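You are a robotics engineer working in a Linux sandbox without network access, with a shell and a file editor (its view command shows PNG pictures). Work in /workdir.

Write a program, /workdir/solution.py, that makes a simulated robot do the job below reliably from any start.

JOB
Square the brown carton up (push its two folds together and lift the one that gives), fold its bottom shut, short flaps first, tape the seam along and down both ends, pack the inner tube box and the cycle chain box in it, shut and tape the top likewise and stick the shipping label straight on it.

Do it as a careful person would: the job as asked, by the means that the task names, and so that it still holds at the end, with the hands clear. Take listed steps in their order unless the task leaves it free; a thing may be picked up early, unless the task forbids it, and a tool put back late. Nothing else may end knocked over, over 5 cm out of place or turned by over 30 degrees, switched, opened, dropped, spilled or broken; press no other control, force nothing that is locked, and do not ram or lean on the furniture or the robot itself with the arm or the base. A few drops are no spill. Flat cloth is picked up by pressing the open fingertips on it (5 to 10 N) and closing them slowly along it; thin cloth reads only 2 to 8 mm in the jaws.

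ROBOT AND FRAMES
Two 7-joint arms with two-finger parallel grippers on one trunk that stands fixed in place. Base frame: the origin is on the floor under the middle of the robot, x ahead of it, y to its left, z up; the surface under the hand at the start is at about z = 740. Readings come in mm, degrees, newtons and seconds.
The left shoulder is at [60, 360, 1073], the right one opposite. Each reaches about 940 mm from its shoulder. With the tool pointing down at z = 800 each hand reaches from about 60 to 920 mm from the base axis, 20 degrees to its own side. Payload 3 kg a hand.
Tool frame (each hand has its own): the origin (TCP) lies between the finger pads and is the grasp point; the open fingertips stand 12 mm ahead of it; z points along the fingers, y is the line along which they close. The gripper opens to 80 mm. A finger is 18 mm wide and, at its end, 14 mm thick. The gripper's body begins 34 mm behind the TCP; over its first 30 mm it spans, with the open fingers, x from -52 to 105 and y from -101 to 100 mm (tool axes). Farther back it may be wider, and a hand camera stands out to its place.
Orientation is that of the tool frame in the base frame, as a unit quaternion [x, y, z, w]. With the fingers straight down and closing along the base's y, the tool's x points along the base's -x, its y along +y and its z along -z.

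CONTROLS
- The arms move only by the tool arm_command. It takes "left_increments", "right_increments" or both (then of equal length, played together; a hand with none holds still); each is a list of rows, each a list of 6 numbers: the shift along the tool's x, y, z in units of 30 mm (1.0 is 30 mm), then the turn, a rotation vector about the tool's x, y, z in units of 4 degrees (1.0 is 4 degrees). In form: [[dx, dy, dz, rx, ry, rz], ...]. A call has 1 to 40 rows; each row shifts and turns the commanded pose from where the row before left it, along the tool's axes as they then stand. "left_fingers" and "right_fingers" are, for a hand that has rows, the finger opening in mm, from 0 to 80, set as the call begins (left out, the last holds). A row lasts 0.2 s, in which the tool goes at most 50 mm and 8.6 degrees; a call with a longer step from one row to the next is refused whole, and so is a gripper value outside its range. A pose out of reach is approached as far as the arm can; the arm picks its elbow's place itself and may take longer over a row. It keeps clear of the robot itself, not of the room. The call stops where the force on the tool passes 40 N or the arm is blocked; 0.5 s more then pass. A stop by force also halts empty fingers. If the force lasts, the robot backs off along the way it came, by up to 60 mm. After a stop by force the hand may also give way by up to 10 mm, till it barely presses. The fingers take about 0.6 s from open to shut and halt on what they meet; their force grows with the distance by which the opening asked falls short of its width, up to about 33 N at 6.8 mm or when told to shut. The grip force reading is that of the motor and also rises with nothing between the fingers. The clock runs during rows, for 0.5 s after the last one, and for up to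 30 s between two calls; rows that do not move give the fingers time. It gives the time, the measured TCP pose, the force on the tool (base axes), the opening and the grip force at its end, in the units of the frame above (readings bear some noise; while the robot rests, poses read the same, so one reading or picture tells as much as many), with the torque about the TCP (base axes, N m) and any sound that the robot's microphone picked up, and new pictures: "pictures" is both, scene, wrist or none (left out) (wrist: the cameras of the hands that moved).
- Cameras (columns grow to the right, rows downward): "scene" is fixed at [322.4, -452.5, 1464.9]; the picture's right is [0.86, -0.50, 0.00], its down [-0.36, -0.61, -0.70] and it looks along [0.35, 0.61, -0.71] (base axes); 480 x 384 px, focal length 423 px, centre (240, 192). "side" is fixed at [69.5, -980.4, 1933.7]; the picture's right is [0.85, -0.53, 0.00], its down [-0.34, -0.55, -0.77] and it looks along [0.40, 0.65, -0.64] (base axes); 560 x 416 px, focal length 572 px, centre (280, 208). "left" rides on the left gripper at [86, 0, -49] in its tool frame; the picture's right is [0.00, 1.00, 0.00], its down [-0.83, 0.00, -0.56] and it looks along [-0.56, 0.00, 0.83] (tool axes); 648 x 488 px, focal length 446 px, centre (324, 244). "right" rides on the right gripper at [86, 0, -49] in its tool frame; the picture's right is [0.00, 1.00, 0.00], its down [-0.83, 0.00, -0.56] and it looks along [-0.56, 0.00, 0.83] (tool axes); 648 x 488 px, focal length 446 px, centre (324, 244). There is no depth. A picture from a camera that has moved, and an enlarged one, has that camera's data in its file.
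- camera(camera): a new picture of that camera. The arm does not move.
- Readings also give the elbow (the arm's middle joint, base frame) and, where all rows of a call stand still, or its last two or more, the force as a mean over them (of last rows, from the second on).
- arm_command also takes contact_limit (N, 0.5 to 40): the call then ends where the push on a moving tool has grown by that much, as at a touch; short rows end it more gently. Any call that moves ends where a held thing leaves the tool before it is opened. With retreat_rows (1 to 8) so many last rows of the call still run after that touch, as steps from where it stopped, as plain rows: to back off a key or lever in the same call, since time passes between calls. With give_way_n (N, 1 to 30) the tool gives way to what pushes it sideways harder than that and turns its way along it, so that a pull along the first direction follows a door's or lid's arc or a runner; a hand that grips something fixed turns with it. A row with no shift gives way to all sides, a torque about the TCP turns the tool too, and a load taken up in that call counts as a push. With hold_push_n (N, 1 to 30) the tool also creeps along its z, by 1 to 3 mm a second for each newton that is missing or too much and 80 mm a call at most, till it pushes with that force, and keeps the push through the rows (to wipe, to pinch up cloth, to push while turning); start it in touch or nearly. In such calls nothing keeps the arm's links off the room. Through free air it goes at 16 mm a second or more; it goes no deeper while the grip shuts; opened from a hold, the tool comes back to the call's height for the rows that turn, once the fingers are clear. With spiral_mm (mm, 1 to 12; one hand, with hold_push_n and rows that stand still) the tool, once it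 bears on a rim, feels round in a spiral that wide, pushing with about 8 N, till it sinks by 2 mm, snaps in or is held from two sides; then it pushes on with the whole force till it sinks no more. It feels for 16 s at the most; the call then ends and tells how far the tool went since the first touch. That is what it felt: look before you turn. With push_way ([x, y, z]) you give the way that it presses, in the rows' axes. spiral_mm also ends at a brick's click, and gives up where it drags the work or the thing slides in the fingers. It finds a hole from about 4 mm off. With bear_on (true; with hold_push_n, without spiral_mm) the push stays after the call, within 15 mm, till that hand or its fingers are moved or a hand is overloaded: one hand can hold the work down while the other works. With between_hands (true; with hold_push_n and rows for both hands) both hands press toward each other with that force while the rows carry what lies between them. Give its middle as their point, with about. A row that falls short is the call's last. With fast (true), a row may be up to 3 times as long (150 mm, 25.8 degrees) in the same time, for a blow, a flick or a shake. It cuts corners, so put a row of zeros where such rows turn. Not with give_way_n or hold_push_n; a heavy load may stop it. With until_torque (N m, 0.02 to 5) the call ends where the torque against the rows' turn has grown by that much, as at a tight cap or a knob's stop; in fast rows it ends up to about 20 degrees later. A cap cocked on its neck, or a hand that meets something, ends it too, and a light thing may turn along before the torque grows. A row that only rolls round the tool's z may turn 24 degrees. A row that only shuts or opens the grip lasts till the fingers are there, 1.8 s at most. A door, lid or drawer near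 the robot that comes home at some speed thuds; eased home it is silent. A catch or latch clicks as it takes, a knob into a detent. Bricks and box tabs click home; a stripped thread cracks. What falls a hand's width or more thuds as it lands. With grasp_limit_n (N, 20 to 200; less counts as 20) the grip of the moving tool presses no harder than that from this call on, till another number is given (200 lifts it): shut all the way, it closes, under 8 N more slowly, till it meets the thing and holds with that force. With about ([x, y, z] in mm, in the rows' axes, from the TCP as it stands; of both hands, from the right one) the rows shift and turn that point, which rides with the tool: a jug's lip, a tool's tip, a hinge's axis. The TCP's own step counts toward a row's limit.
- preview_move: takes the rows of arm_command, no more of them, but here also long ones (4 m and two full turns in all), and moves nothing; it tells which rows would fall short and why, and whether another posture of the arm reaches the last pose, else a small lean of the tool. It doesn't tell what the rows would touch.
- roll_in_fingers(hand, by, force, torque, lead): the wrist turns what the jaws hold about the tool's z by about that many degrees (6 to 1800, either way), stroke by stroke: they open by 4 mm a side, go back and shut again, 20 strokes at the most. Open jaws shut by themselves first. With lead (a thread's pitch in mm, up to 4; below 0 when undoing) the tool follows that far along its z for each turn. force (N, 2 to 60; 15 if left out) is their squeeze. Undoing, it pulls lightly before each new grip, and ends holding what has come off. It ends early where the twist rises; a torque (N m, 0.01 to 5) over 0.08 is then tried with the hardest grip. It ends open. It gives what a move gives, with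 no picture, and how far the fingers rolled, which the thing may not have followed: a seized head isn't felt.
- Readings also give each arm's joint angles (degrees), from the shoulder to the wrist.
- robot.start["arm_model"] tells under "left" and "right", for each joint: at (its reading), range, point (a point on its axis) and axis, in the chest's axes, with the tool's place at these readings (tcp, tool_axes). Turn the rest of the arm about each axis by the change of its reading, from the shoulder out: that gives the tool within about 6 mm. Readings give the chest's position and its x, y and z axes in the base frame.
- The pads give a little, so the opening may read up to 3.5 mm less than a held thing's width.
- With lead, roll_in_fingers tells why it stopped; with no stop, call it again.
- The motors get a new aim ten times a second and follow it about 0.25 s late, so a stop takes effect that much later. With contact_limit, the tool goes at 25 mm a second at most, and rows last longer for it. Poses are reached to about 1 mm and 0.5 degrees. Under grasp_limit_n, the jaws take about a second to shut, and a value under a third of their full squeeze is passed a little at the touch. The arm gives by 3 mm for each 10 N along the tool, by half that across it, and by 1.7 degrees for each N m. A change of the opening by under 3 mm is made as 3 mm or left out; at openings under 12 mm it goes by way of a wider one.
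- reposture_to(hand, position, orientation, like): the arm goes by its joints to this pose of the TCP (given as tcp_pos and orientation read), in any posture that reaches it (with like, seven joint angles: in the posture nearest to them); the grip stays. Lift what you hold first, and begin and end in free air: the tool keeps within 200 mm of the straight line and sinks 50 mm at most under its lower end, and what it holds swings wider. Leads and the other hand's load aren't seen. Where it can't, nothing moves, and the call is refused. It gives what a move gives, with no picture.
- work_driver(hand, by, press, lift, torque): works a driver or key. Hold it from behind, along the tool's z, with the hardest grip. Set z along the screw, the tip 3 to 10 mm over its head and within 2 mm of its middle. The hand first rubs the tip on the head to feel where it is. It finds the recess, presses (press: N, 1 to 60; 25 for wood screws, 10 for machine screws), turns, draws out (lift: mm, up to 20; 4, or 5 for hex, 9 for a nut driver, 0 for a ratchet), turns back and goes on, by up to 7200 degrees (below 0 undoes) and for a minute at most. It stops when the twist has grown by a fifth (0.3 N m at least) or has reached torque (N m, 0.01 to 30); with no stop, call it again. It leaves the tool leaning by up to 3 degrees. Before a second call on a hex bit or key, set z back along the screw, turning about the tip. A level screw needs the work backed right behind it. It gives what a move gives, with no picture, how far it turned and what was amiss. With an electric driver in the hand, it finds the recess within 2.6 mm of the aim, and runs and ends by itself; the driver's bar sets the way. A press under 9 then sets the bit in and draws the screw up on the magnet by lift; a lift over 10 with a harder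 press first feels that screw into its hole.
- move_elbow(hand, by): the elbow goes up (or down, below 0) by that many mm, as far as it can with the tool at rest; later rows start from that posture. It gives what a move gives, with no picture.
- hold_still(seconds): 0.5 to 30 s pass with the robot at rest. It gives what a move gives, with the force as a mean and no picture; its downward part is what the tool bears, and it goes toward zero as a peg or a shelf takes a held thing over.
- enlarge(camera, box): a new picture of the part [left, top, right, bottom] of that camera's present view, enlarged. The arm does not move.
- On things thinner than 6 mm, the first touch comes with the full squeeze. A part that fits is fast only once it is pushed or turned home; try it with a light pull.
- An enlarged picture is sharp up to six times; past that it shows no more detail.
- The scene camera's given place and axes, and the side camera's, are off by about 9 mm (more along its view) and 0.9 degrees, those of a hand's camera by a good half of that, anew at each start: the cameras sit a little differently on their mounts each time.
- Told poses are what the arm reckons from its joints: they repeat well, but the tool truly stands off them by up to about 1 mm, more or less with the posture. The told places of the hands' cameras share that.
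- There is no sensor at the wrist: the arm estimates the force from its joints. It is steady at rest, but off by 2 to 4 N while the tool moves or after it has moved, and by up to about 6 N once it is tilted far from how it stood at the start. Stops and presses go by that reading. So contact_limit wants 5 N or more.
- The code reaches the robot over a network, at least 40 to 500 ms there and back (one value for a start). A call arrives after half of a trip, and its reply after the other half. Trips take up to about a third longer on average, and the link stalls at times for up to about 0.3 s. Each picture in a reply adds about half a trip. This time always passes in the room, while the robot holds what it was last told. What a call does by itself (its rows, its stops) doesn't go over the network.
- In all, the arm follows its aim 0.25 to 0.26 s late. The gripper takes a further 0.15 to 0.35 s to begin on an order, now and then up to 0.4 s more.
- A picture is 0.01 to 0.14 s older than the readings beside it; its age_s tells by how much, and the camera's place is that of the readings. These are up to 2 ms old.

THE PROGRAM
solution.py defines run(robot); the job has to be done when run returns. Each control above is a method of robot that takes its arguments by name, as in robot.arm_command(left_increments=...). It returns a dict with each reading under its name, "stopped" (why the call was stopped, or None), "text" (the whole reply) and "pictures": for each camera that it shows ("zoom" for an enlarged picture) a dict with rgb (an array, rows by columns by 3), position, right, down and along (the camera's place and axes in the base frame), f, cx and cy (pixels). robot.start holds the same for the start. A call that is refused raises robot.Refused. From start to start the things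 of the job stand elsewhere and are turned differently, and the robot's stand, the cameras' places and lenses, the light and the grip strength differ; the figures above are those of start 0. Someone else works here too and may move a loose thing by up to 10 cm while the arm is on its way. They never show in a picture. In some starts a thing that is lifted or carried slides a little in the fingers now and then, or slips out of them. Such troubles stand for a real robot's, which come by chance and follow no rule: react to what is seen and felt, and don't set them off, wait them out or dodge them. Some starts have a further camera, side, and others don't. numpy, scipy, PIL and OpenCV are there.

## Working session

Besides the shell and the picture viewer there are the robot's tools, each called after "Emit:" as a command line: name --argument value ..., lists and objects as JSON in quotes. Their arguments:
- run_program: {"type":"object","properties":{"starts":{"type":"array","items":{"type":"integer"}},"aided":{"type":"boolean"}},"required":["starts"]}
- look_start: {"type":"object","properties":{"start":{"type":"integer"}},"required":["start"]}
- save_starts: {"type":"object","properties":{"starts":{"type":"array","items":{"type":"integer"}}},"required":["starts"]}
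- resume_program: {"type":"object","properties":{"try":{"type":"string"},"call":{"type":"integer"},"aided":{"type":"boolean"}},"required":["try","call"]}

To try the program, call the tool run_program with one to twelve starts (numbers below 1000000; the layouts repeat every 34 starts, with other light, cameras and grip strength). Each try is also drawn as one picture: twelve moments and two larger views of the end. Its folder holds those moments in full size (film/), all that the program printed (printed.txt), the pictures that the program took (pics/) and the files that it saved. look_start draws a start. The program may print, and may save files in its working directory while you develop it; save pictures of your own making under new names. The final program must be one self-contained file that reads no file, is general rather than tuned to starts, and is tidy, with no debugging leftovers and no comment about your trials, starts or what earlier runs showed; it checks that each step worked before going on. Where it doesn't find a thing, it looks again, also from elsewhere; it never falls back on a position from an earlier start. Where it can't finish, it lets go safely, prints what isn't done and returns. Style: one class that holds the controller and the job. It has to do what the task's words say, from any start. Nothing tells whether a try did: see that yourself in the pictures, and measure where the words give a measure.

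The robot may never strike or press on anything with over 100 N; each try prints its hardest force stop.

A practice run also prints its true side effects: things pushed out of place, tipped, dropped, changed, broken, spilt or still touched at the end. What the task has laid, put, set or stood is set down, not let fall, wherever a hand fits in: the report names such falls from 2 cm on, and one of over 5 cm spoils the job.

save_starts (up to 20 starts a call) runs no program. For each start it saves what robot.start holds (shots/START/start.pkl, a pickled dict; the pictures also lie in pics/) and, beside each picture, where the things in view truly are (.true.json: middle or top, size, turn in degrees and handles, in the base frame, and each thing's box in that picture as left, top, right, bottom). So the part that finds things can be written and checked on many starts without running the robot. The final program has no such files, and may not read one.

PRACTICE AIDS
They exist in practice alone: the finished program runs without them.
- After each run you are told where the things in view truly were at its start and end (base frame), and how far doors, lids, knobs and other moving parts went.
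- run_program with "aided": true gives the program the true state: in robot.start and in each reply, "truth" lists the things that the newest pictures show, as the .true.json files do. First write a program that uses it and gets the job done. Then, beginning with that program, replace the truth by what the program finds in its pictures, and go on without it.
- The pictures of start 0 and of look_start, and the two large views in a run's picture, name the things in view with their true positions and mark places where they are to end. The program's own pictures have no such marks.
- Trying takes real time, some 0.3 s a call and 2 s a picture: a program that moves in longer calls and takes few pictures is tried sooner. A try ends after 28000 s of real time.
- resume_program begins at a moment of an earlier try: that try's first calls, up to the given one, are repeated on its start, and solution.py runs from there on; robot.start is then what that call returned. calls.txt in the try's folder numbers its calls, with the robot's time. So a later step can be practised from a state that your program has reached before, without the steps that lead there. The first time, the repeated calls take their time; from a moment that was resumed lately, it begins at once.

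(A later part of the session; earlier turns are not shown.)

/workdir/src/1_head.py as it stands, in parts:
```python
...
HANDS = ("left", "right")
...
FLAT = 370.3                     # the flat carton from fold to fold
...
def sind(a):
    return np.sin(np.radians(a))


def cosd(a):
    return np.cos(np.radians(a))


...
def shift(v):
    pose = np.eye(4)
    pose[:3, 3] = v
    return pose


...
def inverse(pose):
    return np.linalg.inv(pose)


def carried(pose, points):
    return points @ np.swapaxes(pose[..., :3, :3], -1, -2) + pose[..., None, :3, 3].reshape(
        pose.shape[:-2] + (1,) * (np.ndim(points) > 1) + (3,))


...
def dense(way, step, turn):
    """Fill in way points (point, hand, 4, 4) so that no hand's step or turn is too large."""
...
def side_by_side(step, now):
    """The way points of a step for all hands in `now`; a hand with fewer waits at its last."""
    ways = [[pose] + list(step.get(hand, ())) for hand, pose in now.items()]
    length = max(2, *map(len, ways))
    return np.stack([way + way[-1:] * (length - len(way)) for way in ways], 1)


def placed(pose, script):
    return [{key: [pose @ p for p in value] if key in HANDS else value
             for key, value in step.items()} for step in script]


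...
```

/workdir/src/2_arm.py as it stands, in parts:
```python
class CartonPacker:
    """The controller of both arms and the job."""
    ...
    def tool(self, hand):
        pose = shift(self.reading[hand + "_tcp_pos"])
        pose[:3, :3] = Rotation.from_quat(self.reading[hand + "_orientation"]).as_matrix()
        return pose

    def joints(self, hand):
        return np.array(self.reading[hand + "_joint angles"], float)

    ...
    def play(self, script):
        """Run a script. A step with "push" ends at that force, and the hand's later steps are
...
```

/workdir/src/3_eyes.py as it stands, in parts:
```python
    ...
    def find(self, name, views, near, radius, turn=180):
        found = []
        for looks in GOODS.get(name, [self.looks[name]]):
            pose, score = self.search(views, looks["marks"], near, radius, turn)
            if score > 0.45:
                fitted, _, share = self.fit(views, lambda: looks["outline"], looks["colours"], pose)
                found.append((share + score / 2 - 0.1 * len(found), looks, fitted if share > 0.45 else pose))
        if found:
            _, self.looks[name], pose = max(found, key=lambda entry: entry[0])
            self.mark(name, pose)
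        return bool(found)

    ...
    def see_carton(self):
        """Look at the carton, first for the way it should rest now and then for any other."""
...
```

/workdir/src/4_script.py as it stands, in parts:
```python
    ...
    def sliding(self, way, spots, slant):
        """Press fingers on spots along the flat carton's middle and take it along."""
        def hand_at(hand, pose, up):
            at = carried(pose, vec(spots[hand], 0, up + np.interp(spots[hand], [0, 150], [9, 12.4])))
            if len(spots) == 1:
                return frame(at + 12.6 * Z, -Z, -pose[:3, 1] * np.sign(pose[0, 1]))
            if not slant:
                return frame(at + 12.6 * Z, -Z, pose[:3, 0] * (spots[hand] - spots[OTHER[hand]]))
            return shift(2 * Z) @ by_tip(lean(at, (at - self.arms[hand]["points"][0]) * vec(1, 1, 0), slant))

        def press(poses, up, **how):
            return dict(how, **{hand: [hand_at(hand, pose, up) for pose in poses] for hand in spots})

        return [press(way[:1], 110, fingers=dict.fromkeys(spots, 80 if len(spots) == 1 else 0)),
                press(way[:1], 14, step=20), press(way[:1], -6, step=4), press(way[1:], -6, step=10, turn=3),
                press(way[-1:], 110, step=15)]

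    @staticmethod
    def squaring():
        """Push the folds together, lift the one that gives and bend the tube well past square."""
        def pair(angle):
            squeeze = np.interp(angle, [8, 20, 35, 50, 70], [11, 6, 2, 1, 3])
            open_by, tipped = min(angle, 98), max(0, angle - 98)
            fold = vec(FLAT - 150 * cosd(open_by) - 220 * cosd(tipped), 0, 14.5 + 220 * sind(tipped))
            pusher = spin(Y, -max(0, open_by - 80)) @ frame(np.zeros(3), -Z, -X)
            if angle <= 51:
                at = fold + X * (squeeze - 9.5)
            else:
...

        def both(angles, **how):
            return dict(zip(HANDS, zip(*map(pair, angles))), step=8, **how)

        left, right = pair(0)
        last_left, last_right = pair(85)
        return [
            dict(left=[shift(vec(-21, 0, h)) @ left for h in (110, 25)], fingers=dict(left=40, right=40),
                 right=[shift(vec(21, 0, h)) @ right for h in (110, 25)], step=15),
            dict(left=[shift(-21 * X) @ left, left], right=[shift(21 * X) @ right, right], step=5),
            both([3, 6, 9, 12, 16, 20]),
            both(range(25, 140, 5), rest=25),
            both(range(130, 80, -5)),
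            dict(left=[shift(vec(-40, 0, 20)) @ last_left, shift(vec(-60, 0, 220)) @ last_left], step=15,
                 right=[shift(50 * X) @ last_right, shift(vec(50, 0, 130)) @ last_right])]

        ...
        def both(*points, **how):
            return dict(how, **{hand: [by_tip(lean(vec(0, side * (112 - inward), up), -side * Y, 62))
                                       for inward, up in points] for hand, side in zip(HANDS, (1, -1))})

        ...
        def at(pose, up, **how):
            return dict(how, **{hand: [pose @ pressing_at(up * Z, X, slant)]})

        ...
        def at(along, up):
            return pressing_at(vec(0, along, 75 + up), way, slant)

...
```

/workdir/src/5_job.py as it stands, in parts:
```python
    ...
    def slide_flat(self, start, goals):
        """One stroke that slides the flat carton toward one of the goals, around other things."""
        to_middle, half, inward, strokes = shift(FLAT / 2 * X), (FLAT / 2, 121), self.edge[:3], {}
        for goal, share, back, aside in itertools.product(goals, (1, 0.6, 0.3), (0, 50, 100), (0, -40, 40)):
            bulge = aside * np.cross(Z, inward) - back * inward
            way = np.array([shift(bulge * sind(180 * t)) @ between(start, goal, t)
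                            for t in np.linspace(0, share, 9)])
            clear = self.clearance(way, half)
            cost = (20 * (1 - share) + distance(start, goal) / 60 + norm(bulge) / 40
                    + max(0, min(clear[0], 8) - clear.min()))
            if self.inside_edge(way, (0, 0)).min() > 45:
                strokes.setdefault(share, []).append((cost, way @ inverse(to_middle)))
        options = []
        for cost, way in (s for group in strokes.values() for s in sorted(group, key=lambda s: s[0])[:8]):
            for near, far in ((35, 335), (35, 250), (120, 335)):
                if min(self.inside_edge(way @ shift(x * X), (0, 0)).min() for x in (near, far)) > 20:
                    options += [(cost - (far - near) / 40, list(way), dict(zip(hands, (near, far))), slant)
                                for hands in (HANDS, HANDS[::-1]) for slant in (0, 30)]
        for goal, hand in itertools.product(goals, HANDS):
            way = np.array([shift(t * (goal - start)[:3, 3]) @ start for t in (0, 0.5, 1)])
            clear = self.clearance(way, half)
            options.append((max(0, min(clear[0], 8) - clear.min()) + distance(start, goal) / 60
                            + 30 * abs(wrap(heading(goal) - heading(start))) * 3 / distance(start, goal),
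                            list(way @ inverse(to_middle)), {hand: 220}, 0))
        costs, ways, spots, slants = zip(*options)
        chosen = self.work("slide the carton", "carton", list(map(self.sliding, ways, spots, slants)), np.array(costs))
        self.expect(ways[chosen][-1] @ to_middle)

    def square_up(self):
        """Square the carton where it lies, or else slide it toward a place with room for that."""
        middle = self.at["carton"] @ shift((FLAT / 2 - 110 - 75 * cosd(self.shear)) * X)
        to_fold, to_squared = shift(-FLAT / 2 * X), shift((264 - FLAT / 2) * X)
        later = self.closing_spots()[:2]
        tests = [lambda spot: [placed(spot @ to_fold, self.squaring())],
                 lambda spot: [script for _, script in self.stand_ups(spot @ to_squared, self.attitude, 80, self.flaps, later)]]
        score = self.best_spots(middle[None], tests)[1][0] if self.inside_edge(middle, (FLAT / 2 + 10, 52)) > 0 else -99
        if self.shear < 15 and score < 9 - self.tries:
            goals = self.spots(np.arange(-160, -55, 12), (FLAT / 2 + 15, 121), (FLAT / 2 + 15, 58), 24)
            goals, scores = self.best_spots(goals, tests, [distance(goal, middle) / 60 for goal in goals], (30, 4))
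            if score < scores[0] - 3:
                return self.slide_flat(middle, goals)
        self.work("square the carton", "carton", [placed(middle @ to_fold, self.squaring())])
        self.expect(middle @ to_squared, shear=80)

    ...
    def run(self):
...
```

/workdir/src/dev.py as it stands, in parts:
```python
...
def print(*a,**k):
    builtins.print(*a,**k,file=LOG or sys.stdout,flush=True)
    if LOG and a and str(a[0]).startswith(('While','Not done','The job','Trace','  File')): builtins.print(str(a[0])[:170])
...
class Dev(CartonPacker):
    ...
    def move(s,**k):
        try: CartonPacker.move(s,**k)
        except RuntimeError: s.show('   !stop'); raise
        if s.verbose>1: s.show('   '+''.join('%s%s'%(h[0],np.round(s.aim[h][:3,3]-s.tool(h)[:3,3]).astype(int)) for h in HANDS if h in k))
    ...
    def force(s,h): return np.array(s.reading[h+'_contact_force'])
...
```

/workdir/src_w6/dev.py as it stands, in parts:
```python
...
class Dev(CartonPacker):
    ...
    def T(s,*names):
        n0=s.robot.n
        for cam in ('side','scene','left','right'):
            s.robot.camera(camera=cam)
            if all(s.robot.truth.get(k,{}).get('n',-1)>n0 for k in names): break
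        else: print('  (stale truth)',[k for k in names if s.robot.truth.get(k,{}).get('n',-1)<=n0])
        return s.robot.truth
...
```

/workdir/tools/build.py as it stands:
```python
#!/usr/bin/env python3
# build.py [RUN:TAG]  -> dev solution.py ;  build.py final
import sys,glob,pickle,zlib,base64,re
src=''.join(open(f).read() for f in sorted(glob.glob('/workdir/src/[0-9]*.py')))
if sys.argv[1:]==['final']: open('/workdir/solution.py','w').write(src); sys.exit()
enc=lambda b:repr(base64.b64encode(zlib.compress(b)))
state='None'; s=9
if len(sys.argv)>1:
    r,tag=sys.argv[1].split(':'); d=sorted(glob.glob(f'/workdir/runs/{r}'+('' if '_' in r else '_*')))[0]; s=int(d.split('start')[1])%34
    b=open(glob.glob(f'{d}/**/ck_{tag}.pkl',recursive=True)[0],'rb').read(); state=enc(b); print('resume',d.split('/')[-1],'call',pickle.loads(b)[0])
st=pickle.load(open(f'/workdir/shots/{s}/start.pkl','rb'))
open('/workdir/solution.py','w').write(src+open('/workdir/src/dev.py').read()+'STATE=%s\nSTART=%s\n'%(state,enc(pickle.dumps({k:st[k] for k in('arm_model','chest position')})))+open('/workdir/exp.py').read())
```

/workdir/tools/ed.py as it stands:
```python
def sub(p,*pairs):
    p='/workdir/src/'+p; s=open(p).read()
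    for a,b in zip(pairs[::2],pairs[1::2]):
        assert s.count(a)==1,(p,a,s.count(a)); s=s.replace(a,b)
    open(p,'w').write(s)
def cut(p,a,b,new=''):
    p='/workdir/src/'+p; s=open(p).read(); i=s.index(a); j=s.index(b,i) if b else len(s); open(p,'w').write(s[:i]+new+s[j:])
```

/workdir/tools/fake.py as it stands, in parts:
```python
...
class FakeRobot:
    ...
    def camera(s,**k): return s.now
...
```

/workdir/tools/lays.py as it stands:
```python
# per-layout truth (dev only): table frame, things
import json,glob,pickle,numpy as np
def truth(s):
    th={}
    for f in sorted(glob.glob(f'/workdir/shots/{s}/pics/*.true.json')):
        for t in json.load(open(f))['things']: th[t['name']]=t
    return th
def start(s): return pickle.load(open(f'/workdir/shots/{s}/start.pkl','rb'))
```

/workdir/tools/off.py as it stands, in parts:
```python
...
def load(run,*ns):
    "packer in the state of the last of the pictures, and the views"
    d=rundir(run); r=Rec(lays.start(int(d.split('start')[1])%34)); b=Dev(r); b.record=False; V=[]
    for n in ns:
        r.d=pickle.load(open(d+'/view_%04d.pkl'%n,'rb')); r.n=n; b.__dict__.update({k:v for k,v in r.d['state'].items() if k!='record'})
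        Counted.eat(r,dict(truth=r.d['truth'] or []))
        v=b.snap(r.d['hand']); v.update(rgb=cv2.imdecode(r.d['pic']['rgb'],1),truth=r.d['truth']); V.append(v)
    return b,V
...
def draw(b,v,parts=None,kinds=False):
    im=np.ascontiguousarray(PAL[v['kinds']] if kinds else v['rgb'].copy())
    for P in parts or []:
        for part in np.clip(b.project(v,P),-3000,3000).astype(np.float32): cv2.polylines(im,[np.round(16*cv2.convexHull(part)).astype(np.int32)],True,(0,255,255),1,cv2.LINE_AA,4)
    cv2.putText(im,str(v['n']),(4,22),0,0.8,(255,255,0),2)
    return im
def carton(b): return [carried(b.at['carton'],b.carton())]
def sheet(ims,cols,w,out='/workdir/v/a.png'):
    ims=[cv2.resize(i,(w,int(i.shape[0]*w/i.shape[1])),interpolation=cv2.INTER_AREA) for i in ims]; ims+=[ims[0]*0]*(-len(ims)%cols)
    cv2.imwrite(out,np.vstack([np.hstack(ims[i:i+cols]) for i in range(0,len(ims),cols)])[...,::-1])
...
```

View /workdir/v/a.png

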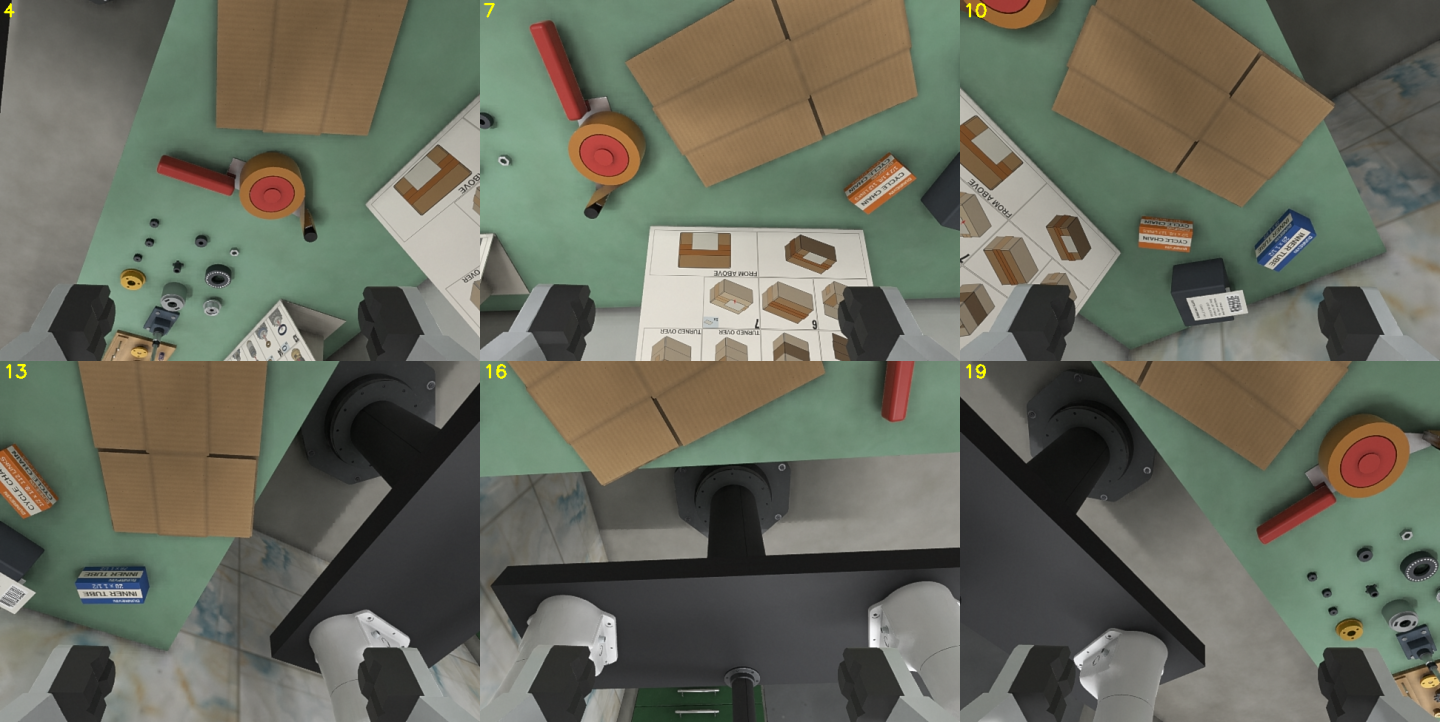

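```bash
cd /workdir && sed -i 's/            if score > 0.45:/            if score > 0.55:/' src/3_eyes.py && sed 's/ 0\.00//g' runs/069_start29/log.txt | cut -c1-260; ls runs/069_start29 runs/069_start29/film; grep -n "" runs/069_start29/calls.txt | sed -n 60,85p | cut -c1-200
```

```text
<inner [-0.3  0.6] 0.1><cycle [-2.1 -0.5] 1.7><label [-0.  -0.7] 1.0><tape  [0.  1.2] 0.9>
    C q0.97 on its side (615,-351|-105.2) sh -1 [2 3 0 1]  err [ 0.2  0.6 -3.4]  #20
<inner [-0.9 -4. ] 0.1><cycle chain box?><label [-1.5  2.5] 0.2><tape  [-0.4 -0.2] 0.6>
    C q0.96 on its side (616,-351|-105.3) sh 1 [ 1  3 -1  0]  err [-0.4  0.9  1.1] lw=2 rw=2 #35
== squaring the carton #35 t52 cpu18
  slide the carton: 29/296 score 14 #43 {87/96}{55/119}
    C q0.96 on its side (518,-270|-135.6) sh 0 [ 2  2 -1  1]  err [-0.8  2.5  2.6] lw=2 #59
== squaring the carton #59 t124 cpu40
  square the carton: 0/1 score 5 #62 {151/177}{114/157}   !stop #70 L [ 560 -229  769] F[ 1  3 -3] o40 R [ 380 -407  904] F[ 0 -2  1] o40
While squaring the carton, a move fell short: stopped in row 30 (right hand): the force on the tool passed its limit at 50 N (the readings are from after the stop); the commanded pose is now the measured one; looking again.

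    C q0.32 on its side (426,-350|42.3) sh 0 [ 2  3 -1  1]  err [20.2 12.6 51.5] lw=44 rw=44 #80

    C q0.92 on its side (444,-339|-135.6) sh 44 [ 0  1 -1  1]  err [ 2.7  1.9 -0. ] lw=44 rw=44 #80
== squaring the carton #80 t181 cpu59
  FAILED square the carton [-0.3]
    left: | arm 19 q4 19@12/29 own 145@12 miss 0
    right: tape gun 4@4 | arm -0 q4 0@24/29 own 84@28 miss 2
    pair 99 (np.int64(0), np.int64(16), np.int64(16))
While squaring the carton, the arms find no way to square the carton; looking again.

    C q0.88 on its side (446,-338|-135.6) sh 44 [ 0  1 -1  1]  err [ 1.   1.4 -0.1] lw=44 rw=44 #130
== squaring the carton #130 t272 cpu71
  FAILED square the carton [-0.9]
    left: | arm 19 q4 19@12/29 own 145@12 miss 0
    right: tape gun 4@3 | arm 0 q4 0@24/29 own 85@28 miss 0
    pair 99 (np.int64(0), np.int64(16), np.int64(16))
While squaring the carton, the arms find no way to square the carton; looking again.

    C q0.87 on its side (445,-338|-135.7) sh 44 [ 0  1 -1  1]  err [ 1.   0.9 -0.2] lw=44 rw=44 #179
== squaring the carton #179 t357 cpu82
  FAILED square the carton [-1.]
    left: | arm 19 q4 19@12/29 own 145@12 miss 0
    right: tape gun 4@3 | arm -0 q4 0@24/29 own 84@28 miss 2
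    pair 99 (np.int64(0), np.int64(16), np.int64(16))
While squaring the carton, the arms find no way to square the carton; looking again.

    C q0.91 on its side (446,-339|-135.9) sh 44 [-1  1 -1  0]  err [0.5 2.2 0.2] lw=44 rw=44 #226
== squaring the carton #226 t442 cpu92
  FAILED square the carton [-0.8]
    left: | arm 18 q4 18@12/29 own 146@12 miss 0
    right: tape gun 4@3 | arm 0 q4 0@24/29 own 84@28 miss 0
    pair 99 (np.int64(0), np.int64(16), np.int64(16))
While squaring the carton, the arms find no way to square the carton; looking again.

    C q0.88 on its side (446,-338|-135.7) sh 44 [ 0  1 -1  0]  err [0.8 1.3 0.1] lw=44 rw=44 #277
== squaring the carton #277 t530 cpu102
Not done: squaring the carton and what follows it (it failed again and again).
runs/069_start29:
calls.txt
ck_130.pkl
ck_179.pkl
ck_226.pkl
ck_277.pkl
ck_35.pkl
ck_59.pkl
ck_80.pkl
film
film.png
log.txt
pics
printed.txt
solution.py
view_0005.pkl
view_0008.pkl
view_0011.pkl
view_0014.pkl
view_0017.pkl
view_0020.pkl
view_0025.pkl
view_0027.pkl
view_0033.pkl
view_0035.pkl
view_0045.pkl
view_0047.pkl
view_0057.pkl
view_0059.pkl
view_0064.pkl
view_0066.pkl
view_0078.pkl
view_0080.pkl
view_0128.pkl
view_0130.pkl
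view_0177.pkl
view_0179.pkl
view_0224.pkl
view_0226.pkl
view_0275.pkl
view_0277.pkl

runs/069_start29/film:
00_0s.png
01_20s.png
02_51s.png
03_97s.png
04_119s.png
05_164s.png
06_219s.png
07_257s.png
08_303s.png
09_356s.png
10_453s.png
11_530s.png
60:60 142.8 s reposture_to
61:61 145.6 s reposture_to
62:62 148.4 s reposture_to
63:63 149.5 s hold_still
64:64 149.6 s camera
65:65 150.8 s hold_still
66:66 150.9 s camera
67:67 153.0 s arm_command
68:68 155.6 s arm_command
69:69 157.8 s arm_command
70:70 164.2 s arm_command
71:71 167.0 s arm_command
72:72 169.8 s arm_command
73:73 172.8 s arm_command
74:74 175.8 s arm_command
75:75 177.4 s reposture_to
76:76 178.7 s reposture_to
77:77 179.8 s hold_still
78:78 179.8 s camera
79:79 181.1 s hold_still
80:80 181.2 s camera
81:81 195.0 s reposture_to
82:82 197.8 s reposture_to
83:83 199.9 s reposture_to
84:84 201.7 s reposture_to
85:85 203.8 s reposture_to
```

```bash
cd /workdir && cat > /tmp/t5.py <<'EOF'
exec(open('/workdir/tools/off.py').read().split("if __name__")[0])
ims=[cv2.imread('/workdir/runs/069_start29/film/05_164s.png')[...,::-1].copy()]
print(ims[0].shape)
for n in (64,66,78):
    b,V=load('069_start29',n); ims.append(cv2.resize(draw(b,V[0],carton(b)),ims[0].shape[1::-1]))
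sheet(ims,2,700)
EOF
python3 /tmp/t5.py
```

```text
(400, 640, 3)
```

View /workdir/v/a.png

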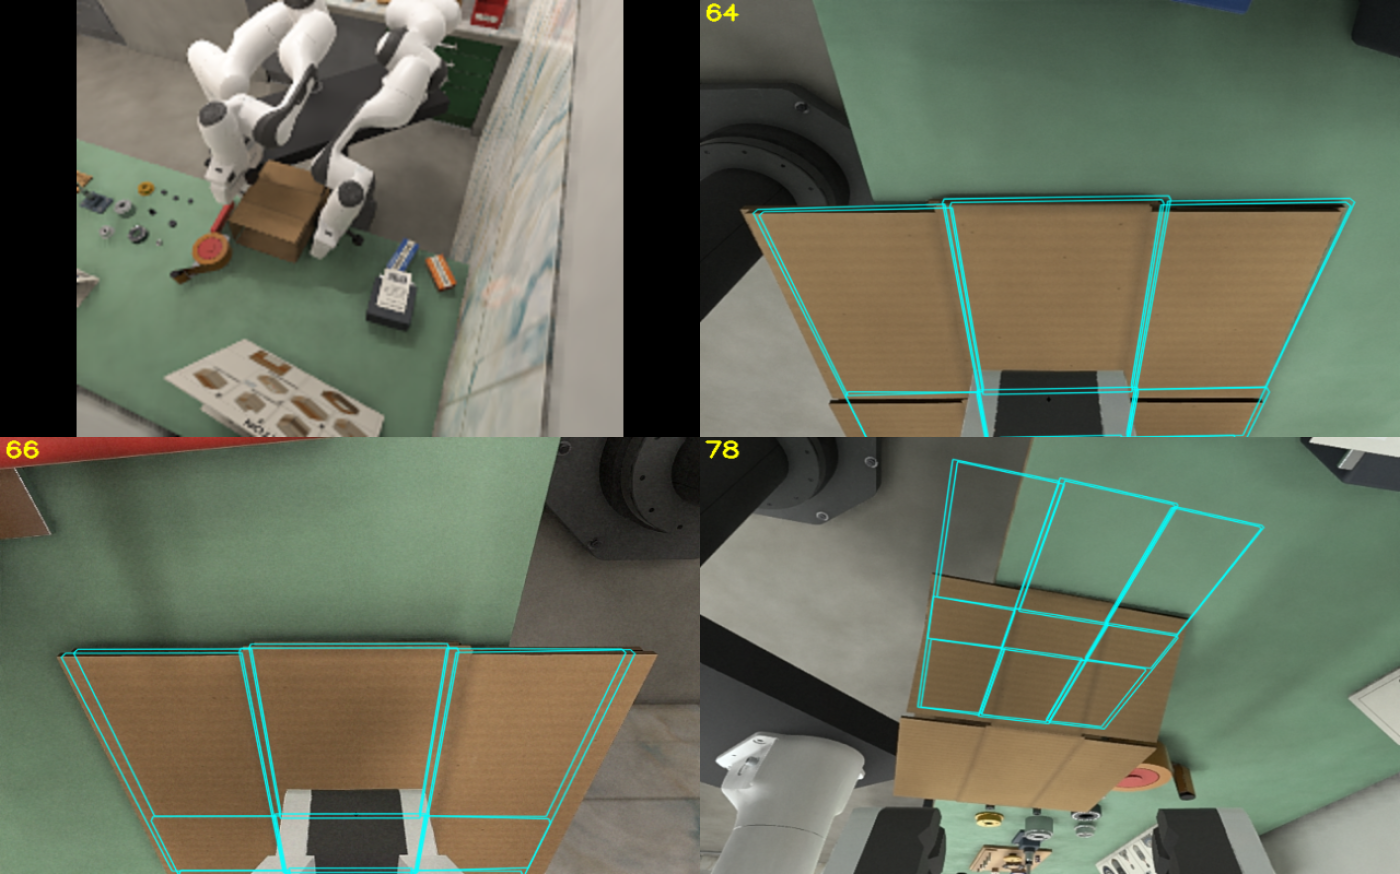

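```bash
cd /workdir && cat > exp.py <<'EOF'
LOUD=True
def main(b):
    b.aim={h:b.tool(h) for h in HANDS}; b.verbose=1
    middle = b.at["carton"] @ shift((FLAT / 2 - 110 - 75 * cosd(b.shear)) * X)
    sc=placed(middle@shift(-FLAT/2*X),b.squaring())
    b.play(sc[:3]); s=sc[3]
    for i in range(0,23):
        b.move(step=8,left=s['left'][i:i+1],right=s['right'][i:i+1])
        if i%2==0 or i>11: print(25+5*i,b.joints('right').astype(int),'R',b.force('right').astype(int),'L',b.force('left').astype(int),(b.aim['right']-b.tool('right'))[:3,3],b.reading['text'].count('short'))
    b.robot.camera(camera='scene')
EOF
python3 tools/build.py 069_start29:59
```

```text
resume 069_start29 call 59
```

Emit:
resume_program --try "069_start29" --call 65 --aided true

```text
start 29: the program ran to its end; ended at 181 s after 27 calls; force stops 0; side effects: spares carton right is still touched; spares carton back is still touched; spares carton left is still touched; picture: runs/073_start29/film.png
truly, at the start (base frame, mm): inner tube box middle [734.0, -48.0, 764.0], turned 123.0 degrees; brown carton inside top [597.0, -268.0, 818.0], turned -105.0 degrees; cycle chain box middle [819.0, 34.0, 756.0], turned -7.0 degrees; shipping label middle [826.0, -128.0, 815.0], turned -130.0 degrees; brown carton back bottom flap middle [515.0, -401.0, 751.0], turned to 0.0 degrees (shut 90.0, open 0.0); brown carton front bottom flap middle [554.0, -256.0, 742.0], turned to 0.0 degrees (shut 90.0, open 0.0); brown carton back wall middle [596.0, -423.0, 751.0], turned to 178.0 degrees (shut 90.0, open 0.0); brown carton left bottom flap middle [567.0, -223.0, 748.0], turned to 0.0 degrees (shut 90.0, open 0.0); red tape gun middle [438.0, -555.0, 769.0], turned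 -40.0 degrees; brown carton left wall middle [644.0, -244.0, 748.0], turned to 2.0 degrees (shut 90.0, open 0.0); brown carton back top flap middle [677.0, -445.0, 751.0], turned to 0.0 degrees (shut 90.0, open 0.0); brown carton front top flap middle [716.0, -300.0, 742.0], turned to 0.0 degrees (shut 90.0, open 0.0); brown carton left top flap middle [721.0, -265.0, 748.0], turned to 0.0 degrees (shut 90.0, open 0.0); hub cone middle [299.0, -674.0, 747.0], turned -135.0 degrees
truly, at the end (base frame, mm): brown carton middle [432.0, -351.0, 807.0], turned -136.0 degrees; inner tube box middle [734.0, -48.0, 764.0], turned 123.0 degrees; brown carton inside top [372.0, -355.0, 869.0], turned -136.0 degrees; cycle chain box middle [819.0, 34.0, 756.0], turned -7.0 degrees; shipping label middle [826.0, -128.0, 815.0], turned -130.0 degrees; brown carton left wall middle [504.0, -282.0, 949.0], turned to 135.0 degrees (shut 90.0, open 0.0); brown carton right wall middle [375.0, -407.0, 817.0], turned to 135.0 degrees (shut 90.0, open 0.0); brown carton left top flap middle [559.0, -340.0, 949.0], turned to 0.0 degrees (shut 90.0, open 0.0); brown carton left bottom flap middle [448.0, -225.0, 949.0], turned to 0.0 degrees (shut 90.0, open 0.0); brown carton back wall middle [446.0, -338.0, 959.0], turned to 45.0 degrees (shut 90.0, open 0.0); brown carton right top flap middle [431.0, -465.0, 817.0], turned to 0.0 degrees (shut 90.0, open 0.0); brown carton right bottom flap middle [319.0, -350.0, 817.0], turned to 0.0 degrees (shut 90.0, open 0.0); brown carton back top flap middle [505.0, -398.0, 959.0], turned to 0.1 degrees (shut 90.0, open 0.0); brown carton back bottom flap middle [388.0, -278.0, 959.0], turned to 0.1 degrees (shut 90.0, open 0.0); brown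 carton front top flap middle [491.0, -412.0, 807.0], turned to -0.0 degrees (shut 90.0, open 0.0); brown carton front bottom flap middle [374.0, -291.0, 807.0], turned to -0.1 degrees (shut 90.0, open 0.0)
truly, parts that move: brown carton back bottom flap turns from 90 (shut) to 0 (open) degrees: 0 at the start, 0 to 0.1 on the way, 0.1 at the end; brown carton front bottom flap turns from 90 (shut) to 0 (open) degrees: 0 at the start, -0.1 to 0 on the way, -0.1 at the end; brown carton back wall turns from 90 (shut) to 0 (open) degrees: 178 at the start, 45 to 178 on the way, 45 at the end; brown carton left bottom flap turns from 90 (shut) to 0 (open) degrees: 0 at the start, 0 to 0 on the way, 0 at the end; brown carton left wall turns from 90 (shut) to 0 (open) degrees: 2 at the start, 2 to 135 on the way, 135 at the end; brown carton back top flap turns from 90 (shut) to 0 (open) degrees: 0 at the start, 0 to 0.1 on the way, 0.1 at the end; brown carton front top flap turns from 90 (shut) to 0 (open) degrees: 0 at the start, 0 to 0.1 on the way, -0 at the end; brown carton left top flap turns from 90 (shut) to 0 (open) degrees: 0 at the start, 0 to 0 on the way, 0 at the end
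25 [ -82  -71   99  161   92   69 -106] R [-3 -4  1] L [ 4  9 -2] [1.7 2.  0.7] 0
35 [ -80  -72   94  162   88   71 -105] R [-2 -2  0] L [ 3  7 -2] [1.  0.7 0.7] 0
45 [ -78  -72   90  162   84   73 -104] R [-2 -2  0] L [ 3  5 -1] [-0.   0.2  0.4] 0
55 [ -77  -72   86  162   81   74 -103] R [-2 -3  0] L [5 7 1] [0.4 0.9 0. ] 0
65 [ -76  -73   83  162   78   76 -103] R [-3 -4  0] L [7 7 2] [1.4 1.5 0.8] 0
75 [ -76  -73   81  162   76   76 -102] R [-4 -5  0] L [ 7 11  4] [1.7 1.3 0.4] 0
85 [ -76  -73   80  162   75   77 -102] R [-3 -3  0] L [7 8 3] [0.8 1.5 0.7] 0
90 [ -75  -73   80  162   75   77 -102] R [-2 -2  0] L [2 5 1] [0.8 0.8 0. ] 0
95 [ -76  -73   80  162   75   77 -102] R [-4 -6  1] L [ 6  7 -1] [ 0.7  1.5 -0.2] 0
100 [ -76  -73   80  162   75   77 -102] R [-6 -7  4] L [ 6  9 -5] [ 2.1  2.6 -0.5] 0
105 [ -76  -73   80  162   76   77 -102] R [ 1 -2  1] L [ 0  5 -3] [-0.2  0.1  0.2] 0
110 [ -76  -73   80  162   76   77 -102] R [ 1 -1  0] L [ 1  4 -4] [-0.1  0.   0.6] 0
115 [ -76  -73   80  162   76   77 -102] R [ 0 -2 -1] L [ 0  4 -3] [-0.1  0.1  0.7] 0
120 [ -76  -73   80  162   76   77 -102] R [ 0 -2 -1] L [ 1  4 -4] [-0.1  0.1  0.7] 0
125 [ -76  -73   80  162   76   77 -102] R [ 0 -2 -1] L [ 1  4 -4] [-0.1  0.   0.5] 0
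130 [ -76  -73   80  162   76   77 -102] R [-1 -3  0] L [ 2  6 -2] [0.3 0.5 0.2] 0
135 [ -76  -73   80  162   75   77 -102] R [-8 -7  7] L [ 7  9 -3] [ 2.1  2.5 -1.7] 0
```

```bash
cd /workdir && cat > exp.py <<'EOF'
LOUD=True
def main(b):
    b.aim={h:b.tool(h) for h in HANDS}; b.verbose=1
    middle = b.at["carton"] @ shift((FLAT / 2 - 110 - 75 * cosd(b.shear)) * X)
    F=middle@shift(-FLAT/2*X); sc=placed(F,b.squaring())
    b.play(sc[:3]); s=sc[3]
    def sh(t): print(t,'R',(F[:3,:3].T@b.force('right')).astype(int),'L',(F[:3,:3].T@b.force('left')).astype(int),[carried(inverse(F),b.tool(h)[:3,3]) for h in HANDS],b.reading['text'].count('short'))
    way=dense(side_by_side(s,{h:b.aim[h] for h in HANDS}),8,6)
    print([np.round(carried(inverse(F),way[k,0,:3,3])[::2]) for k in range(24,34)])
    try:
        b.move(step=8.01,left=list(way[1:28,0]),right=list(way[1:28,1])); sh(27)
        for k in range(28,34):
            b.move(step=8.01,left=list(way[k:k+1,0]),right=list(way[k:k+1,1])); sh(k)
    except RuntimeError as e: print(e); sh('stop')
    b.robot.camera(camera='scene')
EOF
python3 tools/build.py 069_start29:59
```

```text
resume 069_start29 call 59
```

Emit:
resume_program --try "069_start29" --call 65

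```text
start 29: the program ran to its end; ended at 168 s after 11 calls; force stops 0; side effects: spares carton right is still touched; spares carton back is still touched; spares carton left is still touched; picture: runs/074_start29/film.png
truly, at the start (base frame, mm): inner tube box middle [734.0, -48.0, 764.0], turned 123.0 degrees; brown carton inside top [597.0, -268.0, 818.0], turned -105.0 degrees; cycle chain box middle [819.0, 34.0, 756.0], turned -7.0 degrees; shipping label middle [826.0, -128.0, 815.0], turned -130.0 degrees; brown carton back bottom flap middle [515.0, -401.0, 751.0], turned to 0.0 degrees (shut 90.0, open 0.0); brown carton front bottom flap middle [554.0, -256.0, 742.0], turned to 0.0 degrees (shut 90.0, open 0.0); brown carton back wall middle [596.0, -423.0, 751.0], turned to 178.0 degrees (shut 90.0, open 0.0); brown carton left bottom flap middle [567.0, -223.0, 748.0], turned to 0.0 degrees (shut 90.0, open 0.0); red tape gun middle [438.0, -555.0, 769.0], turned -40.0 degrees; brown carton left wall middle [644.0, -244.0, 748.0], turned to 2.0 degrees (shut 90.0, open 0.0); brown carton back top flap middle [677.0, -445.0, 751.0], turned to 0.0 degrees (shut 90.0, open 0.0); brown carton front top flap middle [716.0, -300.0, 742.0], turned to 0.0 degrees (shut 90.0, open 0.0); brown carton left top flap middle [721.0, -265.0, 748.0], turned to 0.0 degrees (shut 90.0, open 0.0); hub cone middle [299.0, -674.0, 747.0], turned -135.0 degrees
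truly, at the end (base frame, mm): brown carton middle [437.0, -345.0, 765.0], turned -136.0 degrees; inner tube box middle [734.0, -48.0, 764.0], turned 123.0 degrees; brown carton inside top [398.0, -328.0, 840.0], turned -136.0 degrees; cycle chain box middle [819.0, 34.0, 756.0], turned -7.0 degrees; shipping label middle [826.0, -128.0, 815.0], turned -130.0 degrees; brown carton left wall middle [528.0, -258.0, 863.0], turned to 115.5 degrees (shut 90.0, open 0.0); brown carton right wall middle [371.0, -410.0, 817.0], turned to 115.5 degrees (shut 90.0, open 0.0); brown carton left top flap middle [584.0, -315.0, 863.0], turned to 0.0 degrees (shut 90.0, open 0.0); brown carton left bottom flap middle [472.0, -200.0, 863.0], turned to 0.0 degrees (shut 90.0, open 0.0); brown carton right top flap middle [427.0, -467.0, 817.0], turned to 0.0 degrees (shut 90.0, open 0.0); brown carton back wall middle [462.0, -322.0, 915.0], turned to 64.5 degrees (shut 90.0, open 0.0); brown carton right bottom flap middle [315.0, -352.0, 817.0], turned to 0.0 degrees (shut 90.0, open 0.0); brown carton back top flap middle [520.0, -382.0, 915.0], turned to 0.0 degrees (shut 90.0, open 0.0); brown carton back bottom flap middle [403.0, -262.0, 914.0], turned to 0.1 degrees (shut 90.0, open 0.0); brown carton front top flap middle [496.0, -406.0, 765.0], turned to 0.3 degrees (shut 90.0, open 0.0); brown carton front bottom flap middle [379.0, -285.0, 765.0], turned to -0.0 degrees (shut 90.0, open 0.0)
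truly, parts that move: brown carton back bottom flap turns from 90 (shut) to 0 (open) degrees: 0 at the start, 0 to 0.1 on the way, 0.1 at the end; brown carton front bottom flap turns from 90 (shut) to 0 (open) degrees: 0 at the start, 0 to 0.1 on the way, -0 at the end; brown carton back wall turns from 90 (shut) to 0 (open) degrees: 178 at the start, 64.5 to 178 on the way, 64.5 at the end; brown carton left bottom flap turns from 90 (shut) to 0 (open) degrees: 0 at the start, 0 to 0 on the way, 0 at the end; brown carton left wall turns from 90 (shut) to 0 (open) degrees: 2 at the start, 2 to 115.5 on the way, 115.5 at the end; brown carton back top flap turns from 90 (shut) to 0 (open) degrees: 0 at the start, 0 to 0 on the way, 0 at the end; brown carton front top flap turns from 90 (shut) to 0 (open) degrees: 0 at the start, 0 to 0.3 on the way, 0.3 at the end; brown carton left top flap turns from 90 (shut) to 0 (open) degrees: 0 at the start, 0 to 0 on the way, 0 at the end
[array([116.,  23.]), array([122.,  21.]), array([125.,  24.]), array([129.,  26.]), array([130.,  33.]), array([130.,  39.]), array([131.,  45.]), array([132.,  52.]), array([133.,  58.]), array([134.,  64.])]
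27 R [3 0 0] L [-9 -2 -3] [array([124.3,  -0.1,  24. ]), array([380.7,   0.8, 162.4])] 0
28 R [1 2 3] L [-3 -1 -4] [array([127.9,   0.1,  31.1]), array([378.7,   0.2, 162.3])] 0
29 R [1 1 2] L [-4 -1 -4] [array([128.6,   0. ,  37.5]), array([378.8,   0.2, 162.1])] 0
30 R [1 2 2] L [-4 -1 -4] [array([129.4,   0.3,  43.4]), array([378.8,   0.1, 162.1])] 0
31 R [1 1 2] L [-4 -2 -4] [array([130.8,  -0. ,  50.6]), array([378.8,   0.1, 162. ])] 0
32 R [1 1 1] L [-4 -2 -4] [array([131.8,  -0.7,  57.2]), array([378.9,  -0.1, 161.9])] 0
33 R [1 1 1] L [-4 -2 -5] [array([133. ,  -0.1,  63.1]), array([378.8,  -0.1, 161.8])] 0
```

```bash
cd /workdir && cat > /tmp/e3.py <<'EOF'
import sys; sys.path.insert(0,'/workdir/tools')
from ed import *
sub('4_script.py','''    def squaring():
''','''    def squaring(shear):
''','''        def both(angles, **how):
            return dict(zip(HANDS, zip(*map(pair, angles))), step=8, **how)

        left, right = pair(0)
''','''        def both(angles, step=8, rest=0):
            return dict(zip(HANDS, zip(*map(pair, np.maximum(angles, first)))), step=step, rest=rest)

        first = np.clip(shear - 6, 0, 50)
        left, right = pair(first)
''','''            both(range(25, 140, 5), rest=25),
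''','''            both(range(25, 95, 5)), both([95, 98], step=5), both([101, 104], step=5),
            both(range(110, 140, 5), rest=25),
''')
sub('5_job.py','shift((FLAT / 2 - 110 - 75 * cosd(self.shear)) * X)','shift((110 + 75 * cosd(self.shear) - FLAT / 2) * X)',
'placed(spot @ to_fold, self.squaring())]','placed(spot @ to_fold, self.squaring(self.shear))]',
'[placed(middle @ to_fold, self.squaring())]','[placed(middle @ to_fold, self.squaring(self.shear))]')
EOF
python3 /tmp/e3.py; grep -n "squaring()" tools/*.py src/*.py; printf 'def main(b):\n    b.run()\n' > exp.py; python3 tools/build.py 069_start29:80
```

```text
resume 069_start29 call 80
```

Emit:
resume_program --try "069_start29" --call 80 --aided true

```text
start 29: the program ran to its end; ended at 392 s after 103 calls; force stops 1, the hardest at 50 N; side effects: none; picture: runs/075_start29/film.png
truly, at the start (base frame, mm): inner tube box middle [734.0, -48.0, 764.0], turned 123.0 degrees; brown carton inside top [597.0, -268.0, 818.0], turned -105.0 degrees; cycle chain box middle [819.0, 34.0, 756.0], turned -7.0 degrees; shipping label middle [826.0, -128.0, 815.0], turned -130.0 degrees; brown carton back bottom flap middle [515.0, -401.0, 751.0], turned to 0.0 degrees (shut 90.0, open 0.0); brown carton front bottom flap middle [554.0, -256.0, 742.0], turned to 0.0 degrees (shut 90.0, open 0.0); brown carton back wall middle [596.0, -423.0, 751.0], turned to 178.0 degrees (shut 90.0, open 0.0); brown carton left bottom flap middle [567.0, -223.0, 748.0], turned to 0.0 degrees (shut 90.0, open 0.0); red tape gun middle [438.0, -555.0, 769.0], turned -40.0 degrees; brown carton left wall middle [644.0, -244.0, 748.0], turned to 2.0 degrees (shut 90.0, open 0.0); brown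 carton back top flap middle [677.0, -445.0, 751.0], turned to 0.0 degrees (shut 90.0, open 0.0); brown carton front top flap middle [716.0, -300.0, 742.0], turned to 0.0 degrees (shut 90.0, open 0.0); brown carton left top flap middle [721.0, -265.0, 748.0], turned to 0.0 degrees (shut 90.0, open 0.0); hub cone middle [299.0, -674.0, 747.0], turned -135.0 degrees
truly, at the end (base frame, mm): brown carton middle [485.0, -299.0, 742.0], turned -135.0 degrees; inner tube box middle [734.0, -48.0, 764.0], turned 123.0 degrees; brown carton inside top [457.0, -271.0, 819.0], turned -135.0 degrees; cycle chain box middle [819.0, 34.0, 756.0], turned -7.0 degrees; shipping label middle [826.0, -128.0, 815.0], turned -130.0 degrees; brown carton back bottom flap middle [349.0, -315.0, 849.0], turned to 0.1 degrees (shut 90.0, open 0.0); brown carton back wall middle [408.0, -375.0, 849.0], turned to 136.2 degrees (shut 90.0, open 0.0); brown carton left bottom flap middle [470.0, -202.0, 797.0], turned to -0.0 degrees (shut 90.0, open 0.0); brown carton left wall middle [526.0, -259.0, 797.0], turned to 43.8 degrees (shut 90.0, open 0.0); brown carton back top flap middle [467.0, -435.0, 849.0], turned to 0.1 degrees (shut 90.0, open 0.0); brown carton left top flap middle [582.0, -316.0, 797.0], turned to -0.0 degrees (shut 90.0, open 0.0); brown carton right bottom flap middle [311.0, -358.0, 794.0], turned to 0.0 degrees (shut 90.0, open 0.0); brown carton right wall middle [367.0, -415.0, 794.0], turned to 43.8 degrees (shut 90.0, open 0.0); brown carton right top flap middle [423.0, -472.0, 794.0], turned to 0.0 degrees (shut 90.0, open 0.0); brown carton front bottom flap middle [426.0, -239.0, 742.0], turned to -0.0 degrees (shut 90.0, open 0.0); label feeder middle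 [846.0, -145.0, 777.0], turned -130.0 degrees
truly, parts that move: brown carton back bottom flap turns from 90 (shut) to 0 (open) degrees: 0 at the start, 0 to 0.1 on the way, 0.1 at the end; brown carton front bottom flap turns from 90 (shut) to 0 (open) degrees: 0 at the start, 0 to 0 on the way, -0 at the end; brown carton back wall turns from 90 (shut) to 0 (open) degrees: 178 at the start, 77.1 to 178 on the way, 136.2 at the end; brown carton left bottom flap turns from 90 (shut) to 0 (open) degrees: 0 at the start, 0 to 0 on the way, -0 at the end; brown carton left wall turns from 90 (shut) to 0 (open) degrees: 2 at the start, 2 to 102.9 on the way, 43.8 at the end; brown carton back top flap turns from 90 (shut) to 0 (open) degrees: 0 at the start, 0 to 0.1 on the way, 0.1 at the end; brown carton front top flap turns from 90 (shut) to 0 (open) degrees: 0 at the start, 0 to 0.1 on the way, 0 at the end; brown carton left top flap turns from 90 (shut) to 0 (open) degrees: 0 at the start, 0 to 0 on the way, -0 at the end
While squaring the carton, a move fell short: out of reach; looking again.
While squaring the carton, a move fell short: out of reach; looking again.
While squaring the carton, a move fell short: out of reach; looking again.
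While squaring the carton, a move fell short: out of reach; looking again.
While squaring the carton, a move fell short: out of reach; looking again.
While squaring the carton, a move fell short: out of reach; looking again.
Not done: squaring the carton and what follows it (it failed again and again).
```

```bash
cd /workdir && cut -c1-260 runs/075_start29/log.txt | head -14; cat > exp.py <<'EOF'
LOUD=True
def main(b):
    try: b.square_up()
    except RuntimeError as e:
        print(e)
class Dev(Dev):
    def note(s,r):
        if 'reach' in r['text']: print([l for l in r['text'].splitlines() if 'reach' in l or 'joint a' in l])
        return CartonPacker.note(s,r)
EOF
```

```text
== squaring the carton #80 t181 cpu0
  square the carton: 0/1 score 1 #83 {130/138}{109/117}   !stop #88 L [ 588 -197  808] F[ 0  3 -1] o40 R [ 306 -475  912] F[1 0 0] o40
While squaring the carton, a move fell short: out of reach; looking again.

    C q0.90 on its side (446,-338|-135.9) sh 44 [ 0  2 -1  0]  err [ 0.5  1.2 -0. ] lw=44 rw=44 #98
== squaring the carton #98 t219 cpu10
  square the carton: 0/1 score 1 #100 {104/137}{103/118}   !stop #105 L [ 592 -198  808] F[ 1  2 -2] o40 R [ 306 -472  905] F[ 0  0 -1] o40
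While squaring the carton, a move fell short: out of reach; looking again.

    C q0.88 on its side (446,-338|-135.9) sh 44 [0 2 0 0]  err [ 0.8  1.1 -0.2] lw=44 rw=44 #115
== squaring the carton #115 t255 cpu20
  square the carton: 0/1 score 1 #117 {117/142}{105/119}   !stop #122 L [ 592 -197  808] F[-1  2 -1] o40 R [ 306 -473  911] F[1 1 0] o40
While squaring the carton, a move fell short: out of reach; looking again.
```

```bash
cd /workdir && cat > /tmp/e4.py <<'EOF'
import sys; sys.path.insert(0,'/workdir/tools')
from ed import *
sub('4_script.py','''        return [press(way[:1], 110, fingers=dict.fromkeys(spots, 80 if len(spots) == 1 else 0)),
                press(way[:1], 14, step=20), press(way[:1], -6, step=4), press(way[1:], -6, step=10, turn=3),
                press(way[-1:], 110, step=15)]
''','''        height = max(110, 70 + 150 * sind(self.shear))
        return [press(way[:1], height, fingers=dict.fromkeys(spots, 80 if len(spots) == 1 else 0)),
                press(way[:1], 14, step=15), press(way[:1], -6, step=4), press(way[1:], -6, step=10, turn=3),
                press(way[-1:], height, step=15)]
''')
sub('5_job.py','for near, far in ((35, 335), (35, 250), (120, 335)):','for near, far in ((35, 335), (35, 250), (120, 335)) if self.shear < 15 else ((160, 345),):',
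'if self.shear < 15 and score < 9 - self.tries:','if score < 9 - self.tries:')
EOF
python3 /tmp/e4.py; cat > exp.py <<'EOF'
def main(b):
    b.tries=20
    try: b.square_up()
    except RuntimeError as e:
        print(e)
    b.see_carton(); b.run()
class Dev(Dev):
    def note(s,r,N=Dev.note):
        if 'reach' in r['text']: print([l for l in r['text'].splitlines() if 'reach' in l or 'joint a' in l])
        return N(s,r)
EOF
python3 tools/build.py 069_start29:80
```

```text
resume 069_start29 call 80
```

Emit:
resume_program --try "069_start29" --call 80 --aided true

```text
start 29: the program ran to its end; ended at 1063 s after 458 calls; force stops 0; side effects: none; picture: runs/076_start29/film.png
truly, at the start (base frame, mm): inner tube box middle [734.0, -48.0, 764.0], turned 123.0 degrees; brown carton inside top [597.0, -268.0, 818.0], turned -105.0 degrees; cycle chain box middle [819.0, 34.0, 756.0], turned -7.0 degrees; shipping label middle [826.0, -128.0, 815.0], turned -130.0 degrees; brown carton back bottom flap middle [515.0, -401.0, 751.0], turned to 0.0 degrees (shut 90.0, open 0.0); brown carton front bottom flap middle [554.0, -256.0, 742.0], turned to 0.0 degrees (shut 90.0, open 0.0); brown carton back wall middle [596.0, -423.0, 751.0], turned to 178.0 degrees (shut 90.0, open 0.0); brown carton left bottom flap middle [567.0, -223.0, 748.0], turned to 0.0 degrees (shut 90.0, open 0.0); red tape gun middle [438.0, -555.0, 769.0], turned -40.0 degrees; brown carton left wall middle [644.0, -244.0, 748.0], turned to 2.0 degrees (shut 90.0, open 0.0); brown carton back top flap middle [677.0, -445.0, 751.0], turned to 0.0 degrees (shut 90.0, open 0.0); brown carton front top flap middle [716.0, -300.0, 742.0], turned to 0.0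 degrees (shut 90.0, open 0.0); brown carton left top flap middle [721.0, -265.0, 748.0], turned to 0.0 degrees (shut 90.0, open 0.0); hub cone middle [299.0, -674.0, 747.0], turned -135.0 degrees
truly, at the end (base frame, mm): brown carton middle [594.0, -244.0, 861.0], turned 179.0 degrees; inner tube box middle [734.0, -48.0, 764.0], turned 123.0 degrees; brown carton inside top [593.0, -321.0, 901.0], turned 179.0 degrees; cycle chain box middle [819.0, 34.0, 756.0], turned -7.0 degrees; shipping label middle [826.0, -128.0, 815.0], turned -130.0 degrees; brown carton right bottom flap middle [522.0, -319.0, 904.0], turned to 88.7 degrees (shut 90.0, open 0.0); brown carton back bottom flap middle [598.0, -367.0, 930.0], turned to 53.0 degrees (shut 90.0, open 0.0); brown carton front bottom flap middle [593.0, -275.0, 930.0], turned to 53.0 degrees (shut 90.0, open 0.0); brown carton right wall middle [484.0, -320.0, 861.0], turned to 92.0 degrees (shut 90.0, open 0.0); brown carton back wall middle [598.0, -398.0, 861.0], turned to 88.0 degrees (shut 90.0, open 0.0); brown carton left bottom flap middle [669.0, -323.0, 904.0], turned to 88.7 degrees (shut 90.0, open 0.0); brown carton right top flap middle [484.0, -320.0, 782.0], turned to 0.0 degrees (shut 90.0, open 0.0)
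truly, parts that move: brown carton back bottom flap turns from 90 (shut) to 0 (open) degrees: 0 at the start, -2 to 90.3 on the way, 53 at the end; brown carton front bottom flap turns from 90 (shut) to 0 (open) degrees: 0 at the start, -0.3 to 90.3 on the way, 53 at the end; brown carton back wall turns from 90 (shut) to 0 (open) degrees: 178 at the start, 45 to 178 on the way, 88 at the end; brown carton left bottom flap turns from 90 (shut) to 0 (open) degrees: 0 at the start, 0 to 116.3 on the way, 88.7 at the end; brown carton left wall turns from 90 (shut) to 0 (open) degrees: 2 at the start, 2 to 135 on the way, 92 at the end; brown carton back top flap turns from 90 (shut) to 0 (open) degrees: 0 at the start, -0.2 to 4.5 on the way, 1.5 at the end; brown carton front top flap turns from 90 (shut) to 0 (open) degrees: 0 at the start, -2.7 to 2.3 on the way, -1 at the end; brown carton left top flap turns from 90 (shut) to 0 (open) degrees: 0 at the start, 0 to 0 on the way, -0 at the end
While taping the bottom, the tape gun is not where it was; looking again.
While inspecting the bottom's tape, the flaps stand open; looking again.
While taping the bottom, a move fell short: stopped in row 8 (right hand): the held thing left the tool; the commanded pose is now the measured one; looking again.
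While inspecting the bottom's tape, the flaps stand open; looking again.
While inspecting the bottom's tape, the flaps stand open; looking again.
Not done: taping the bottom and what follows it (it failed again and again).
```

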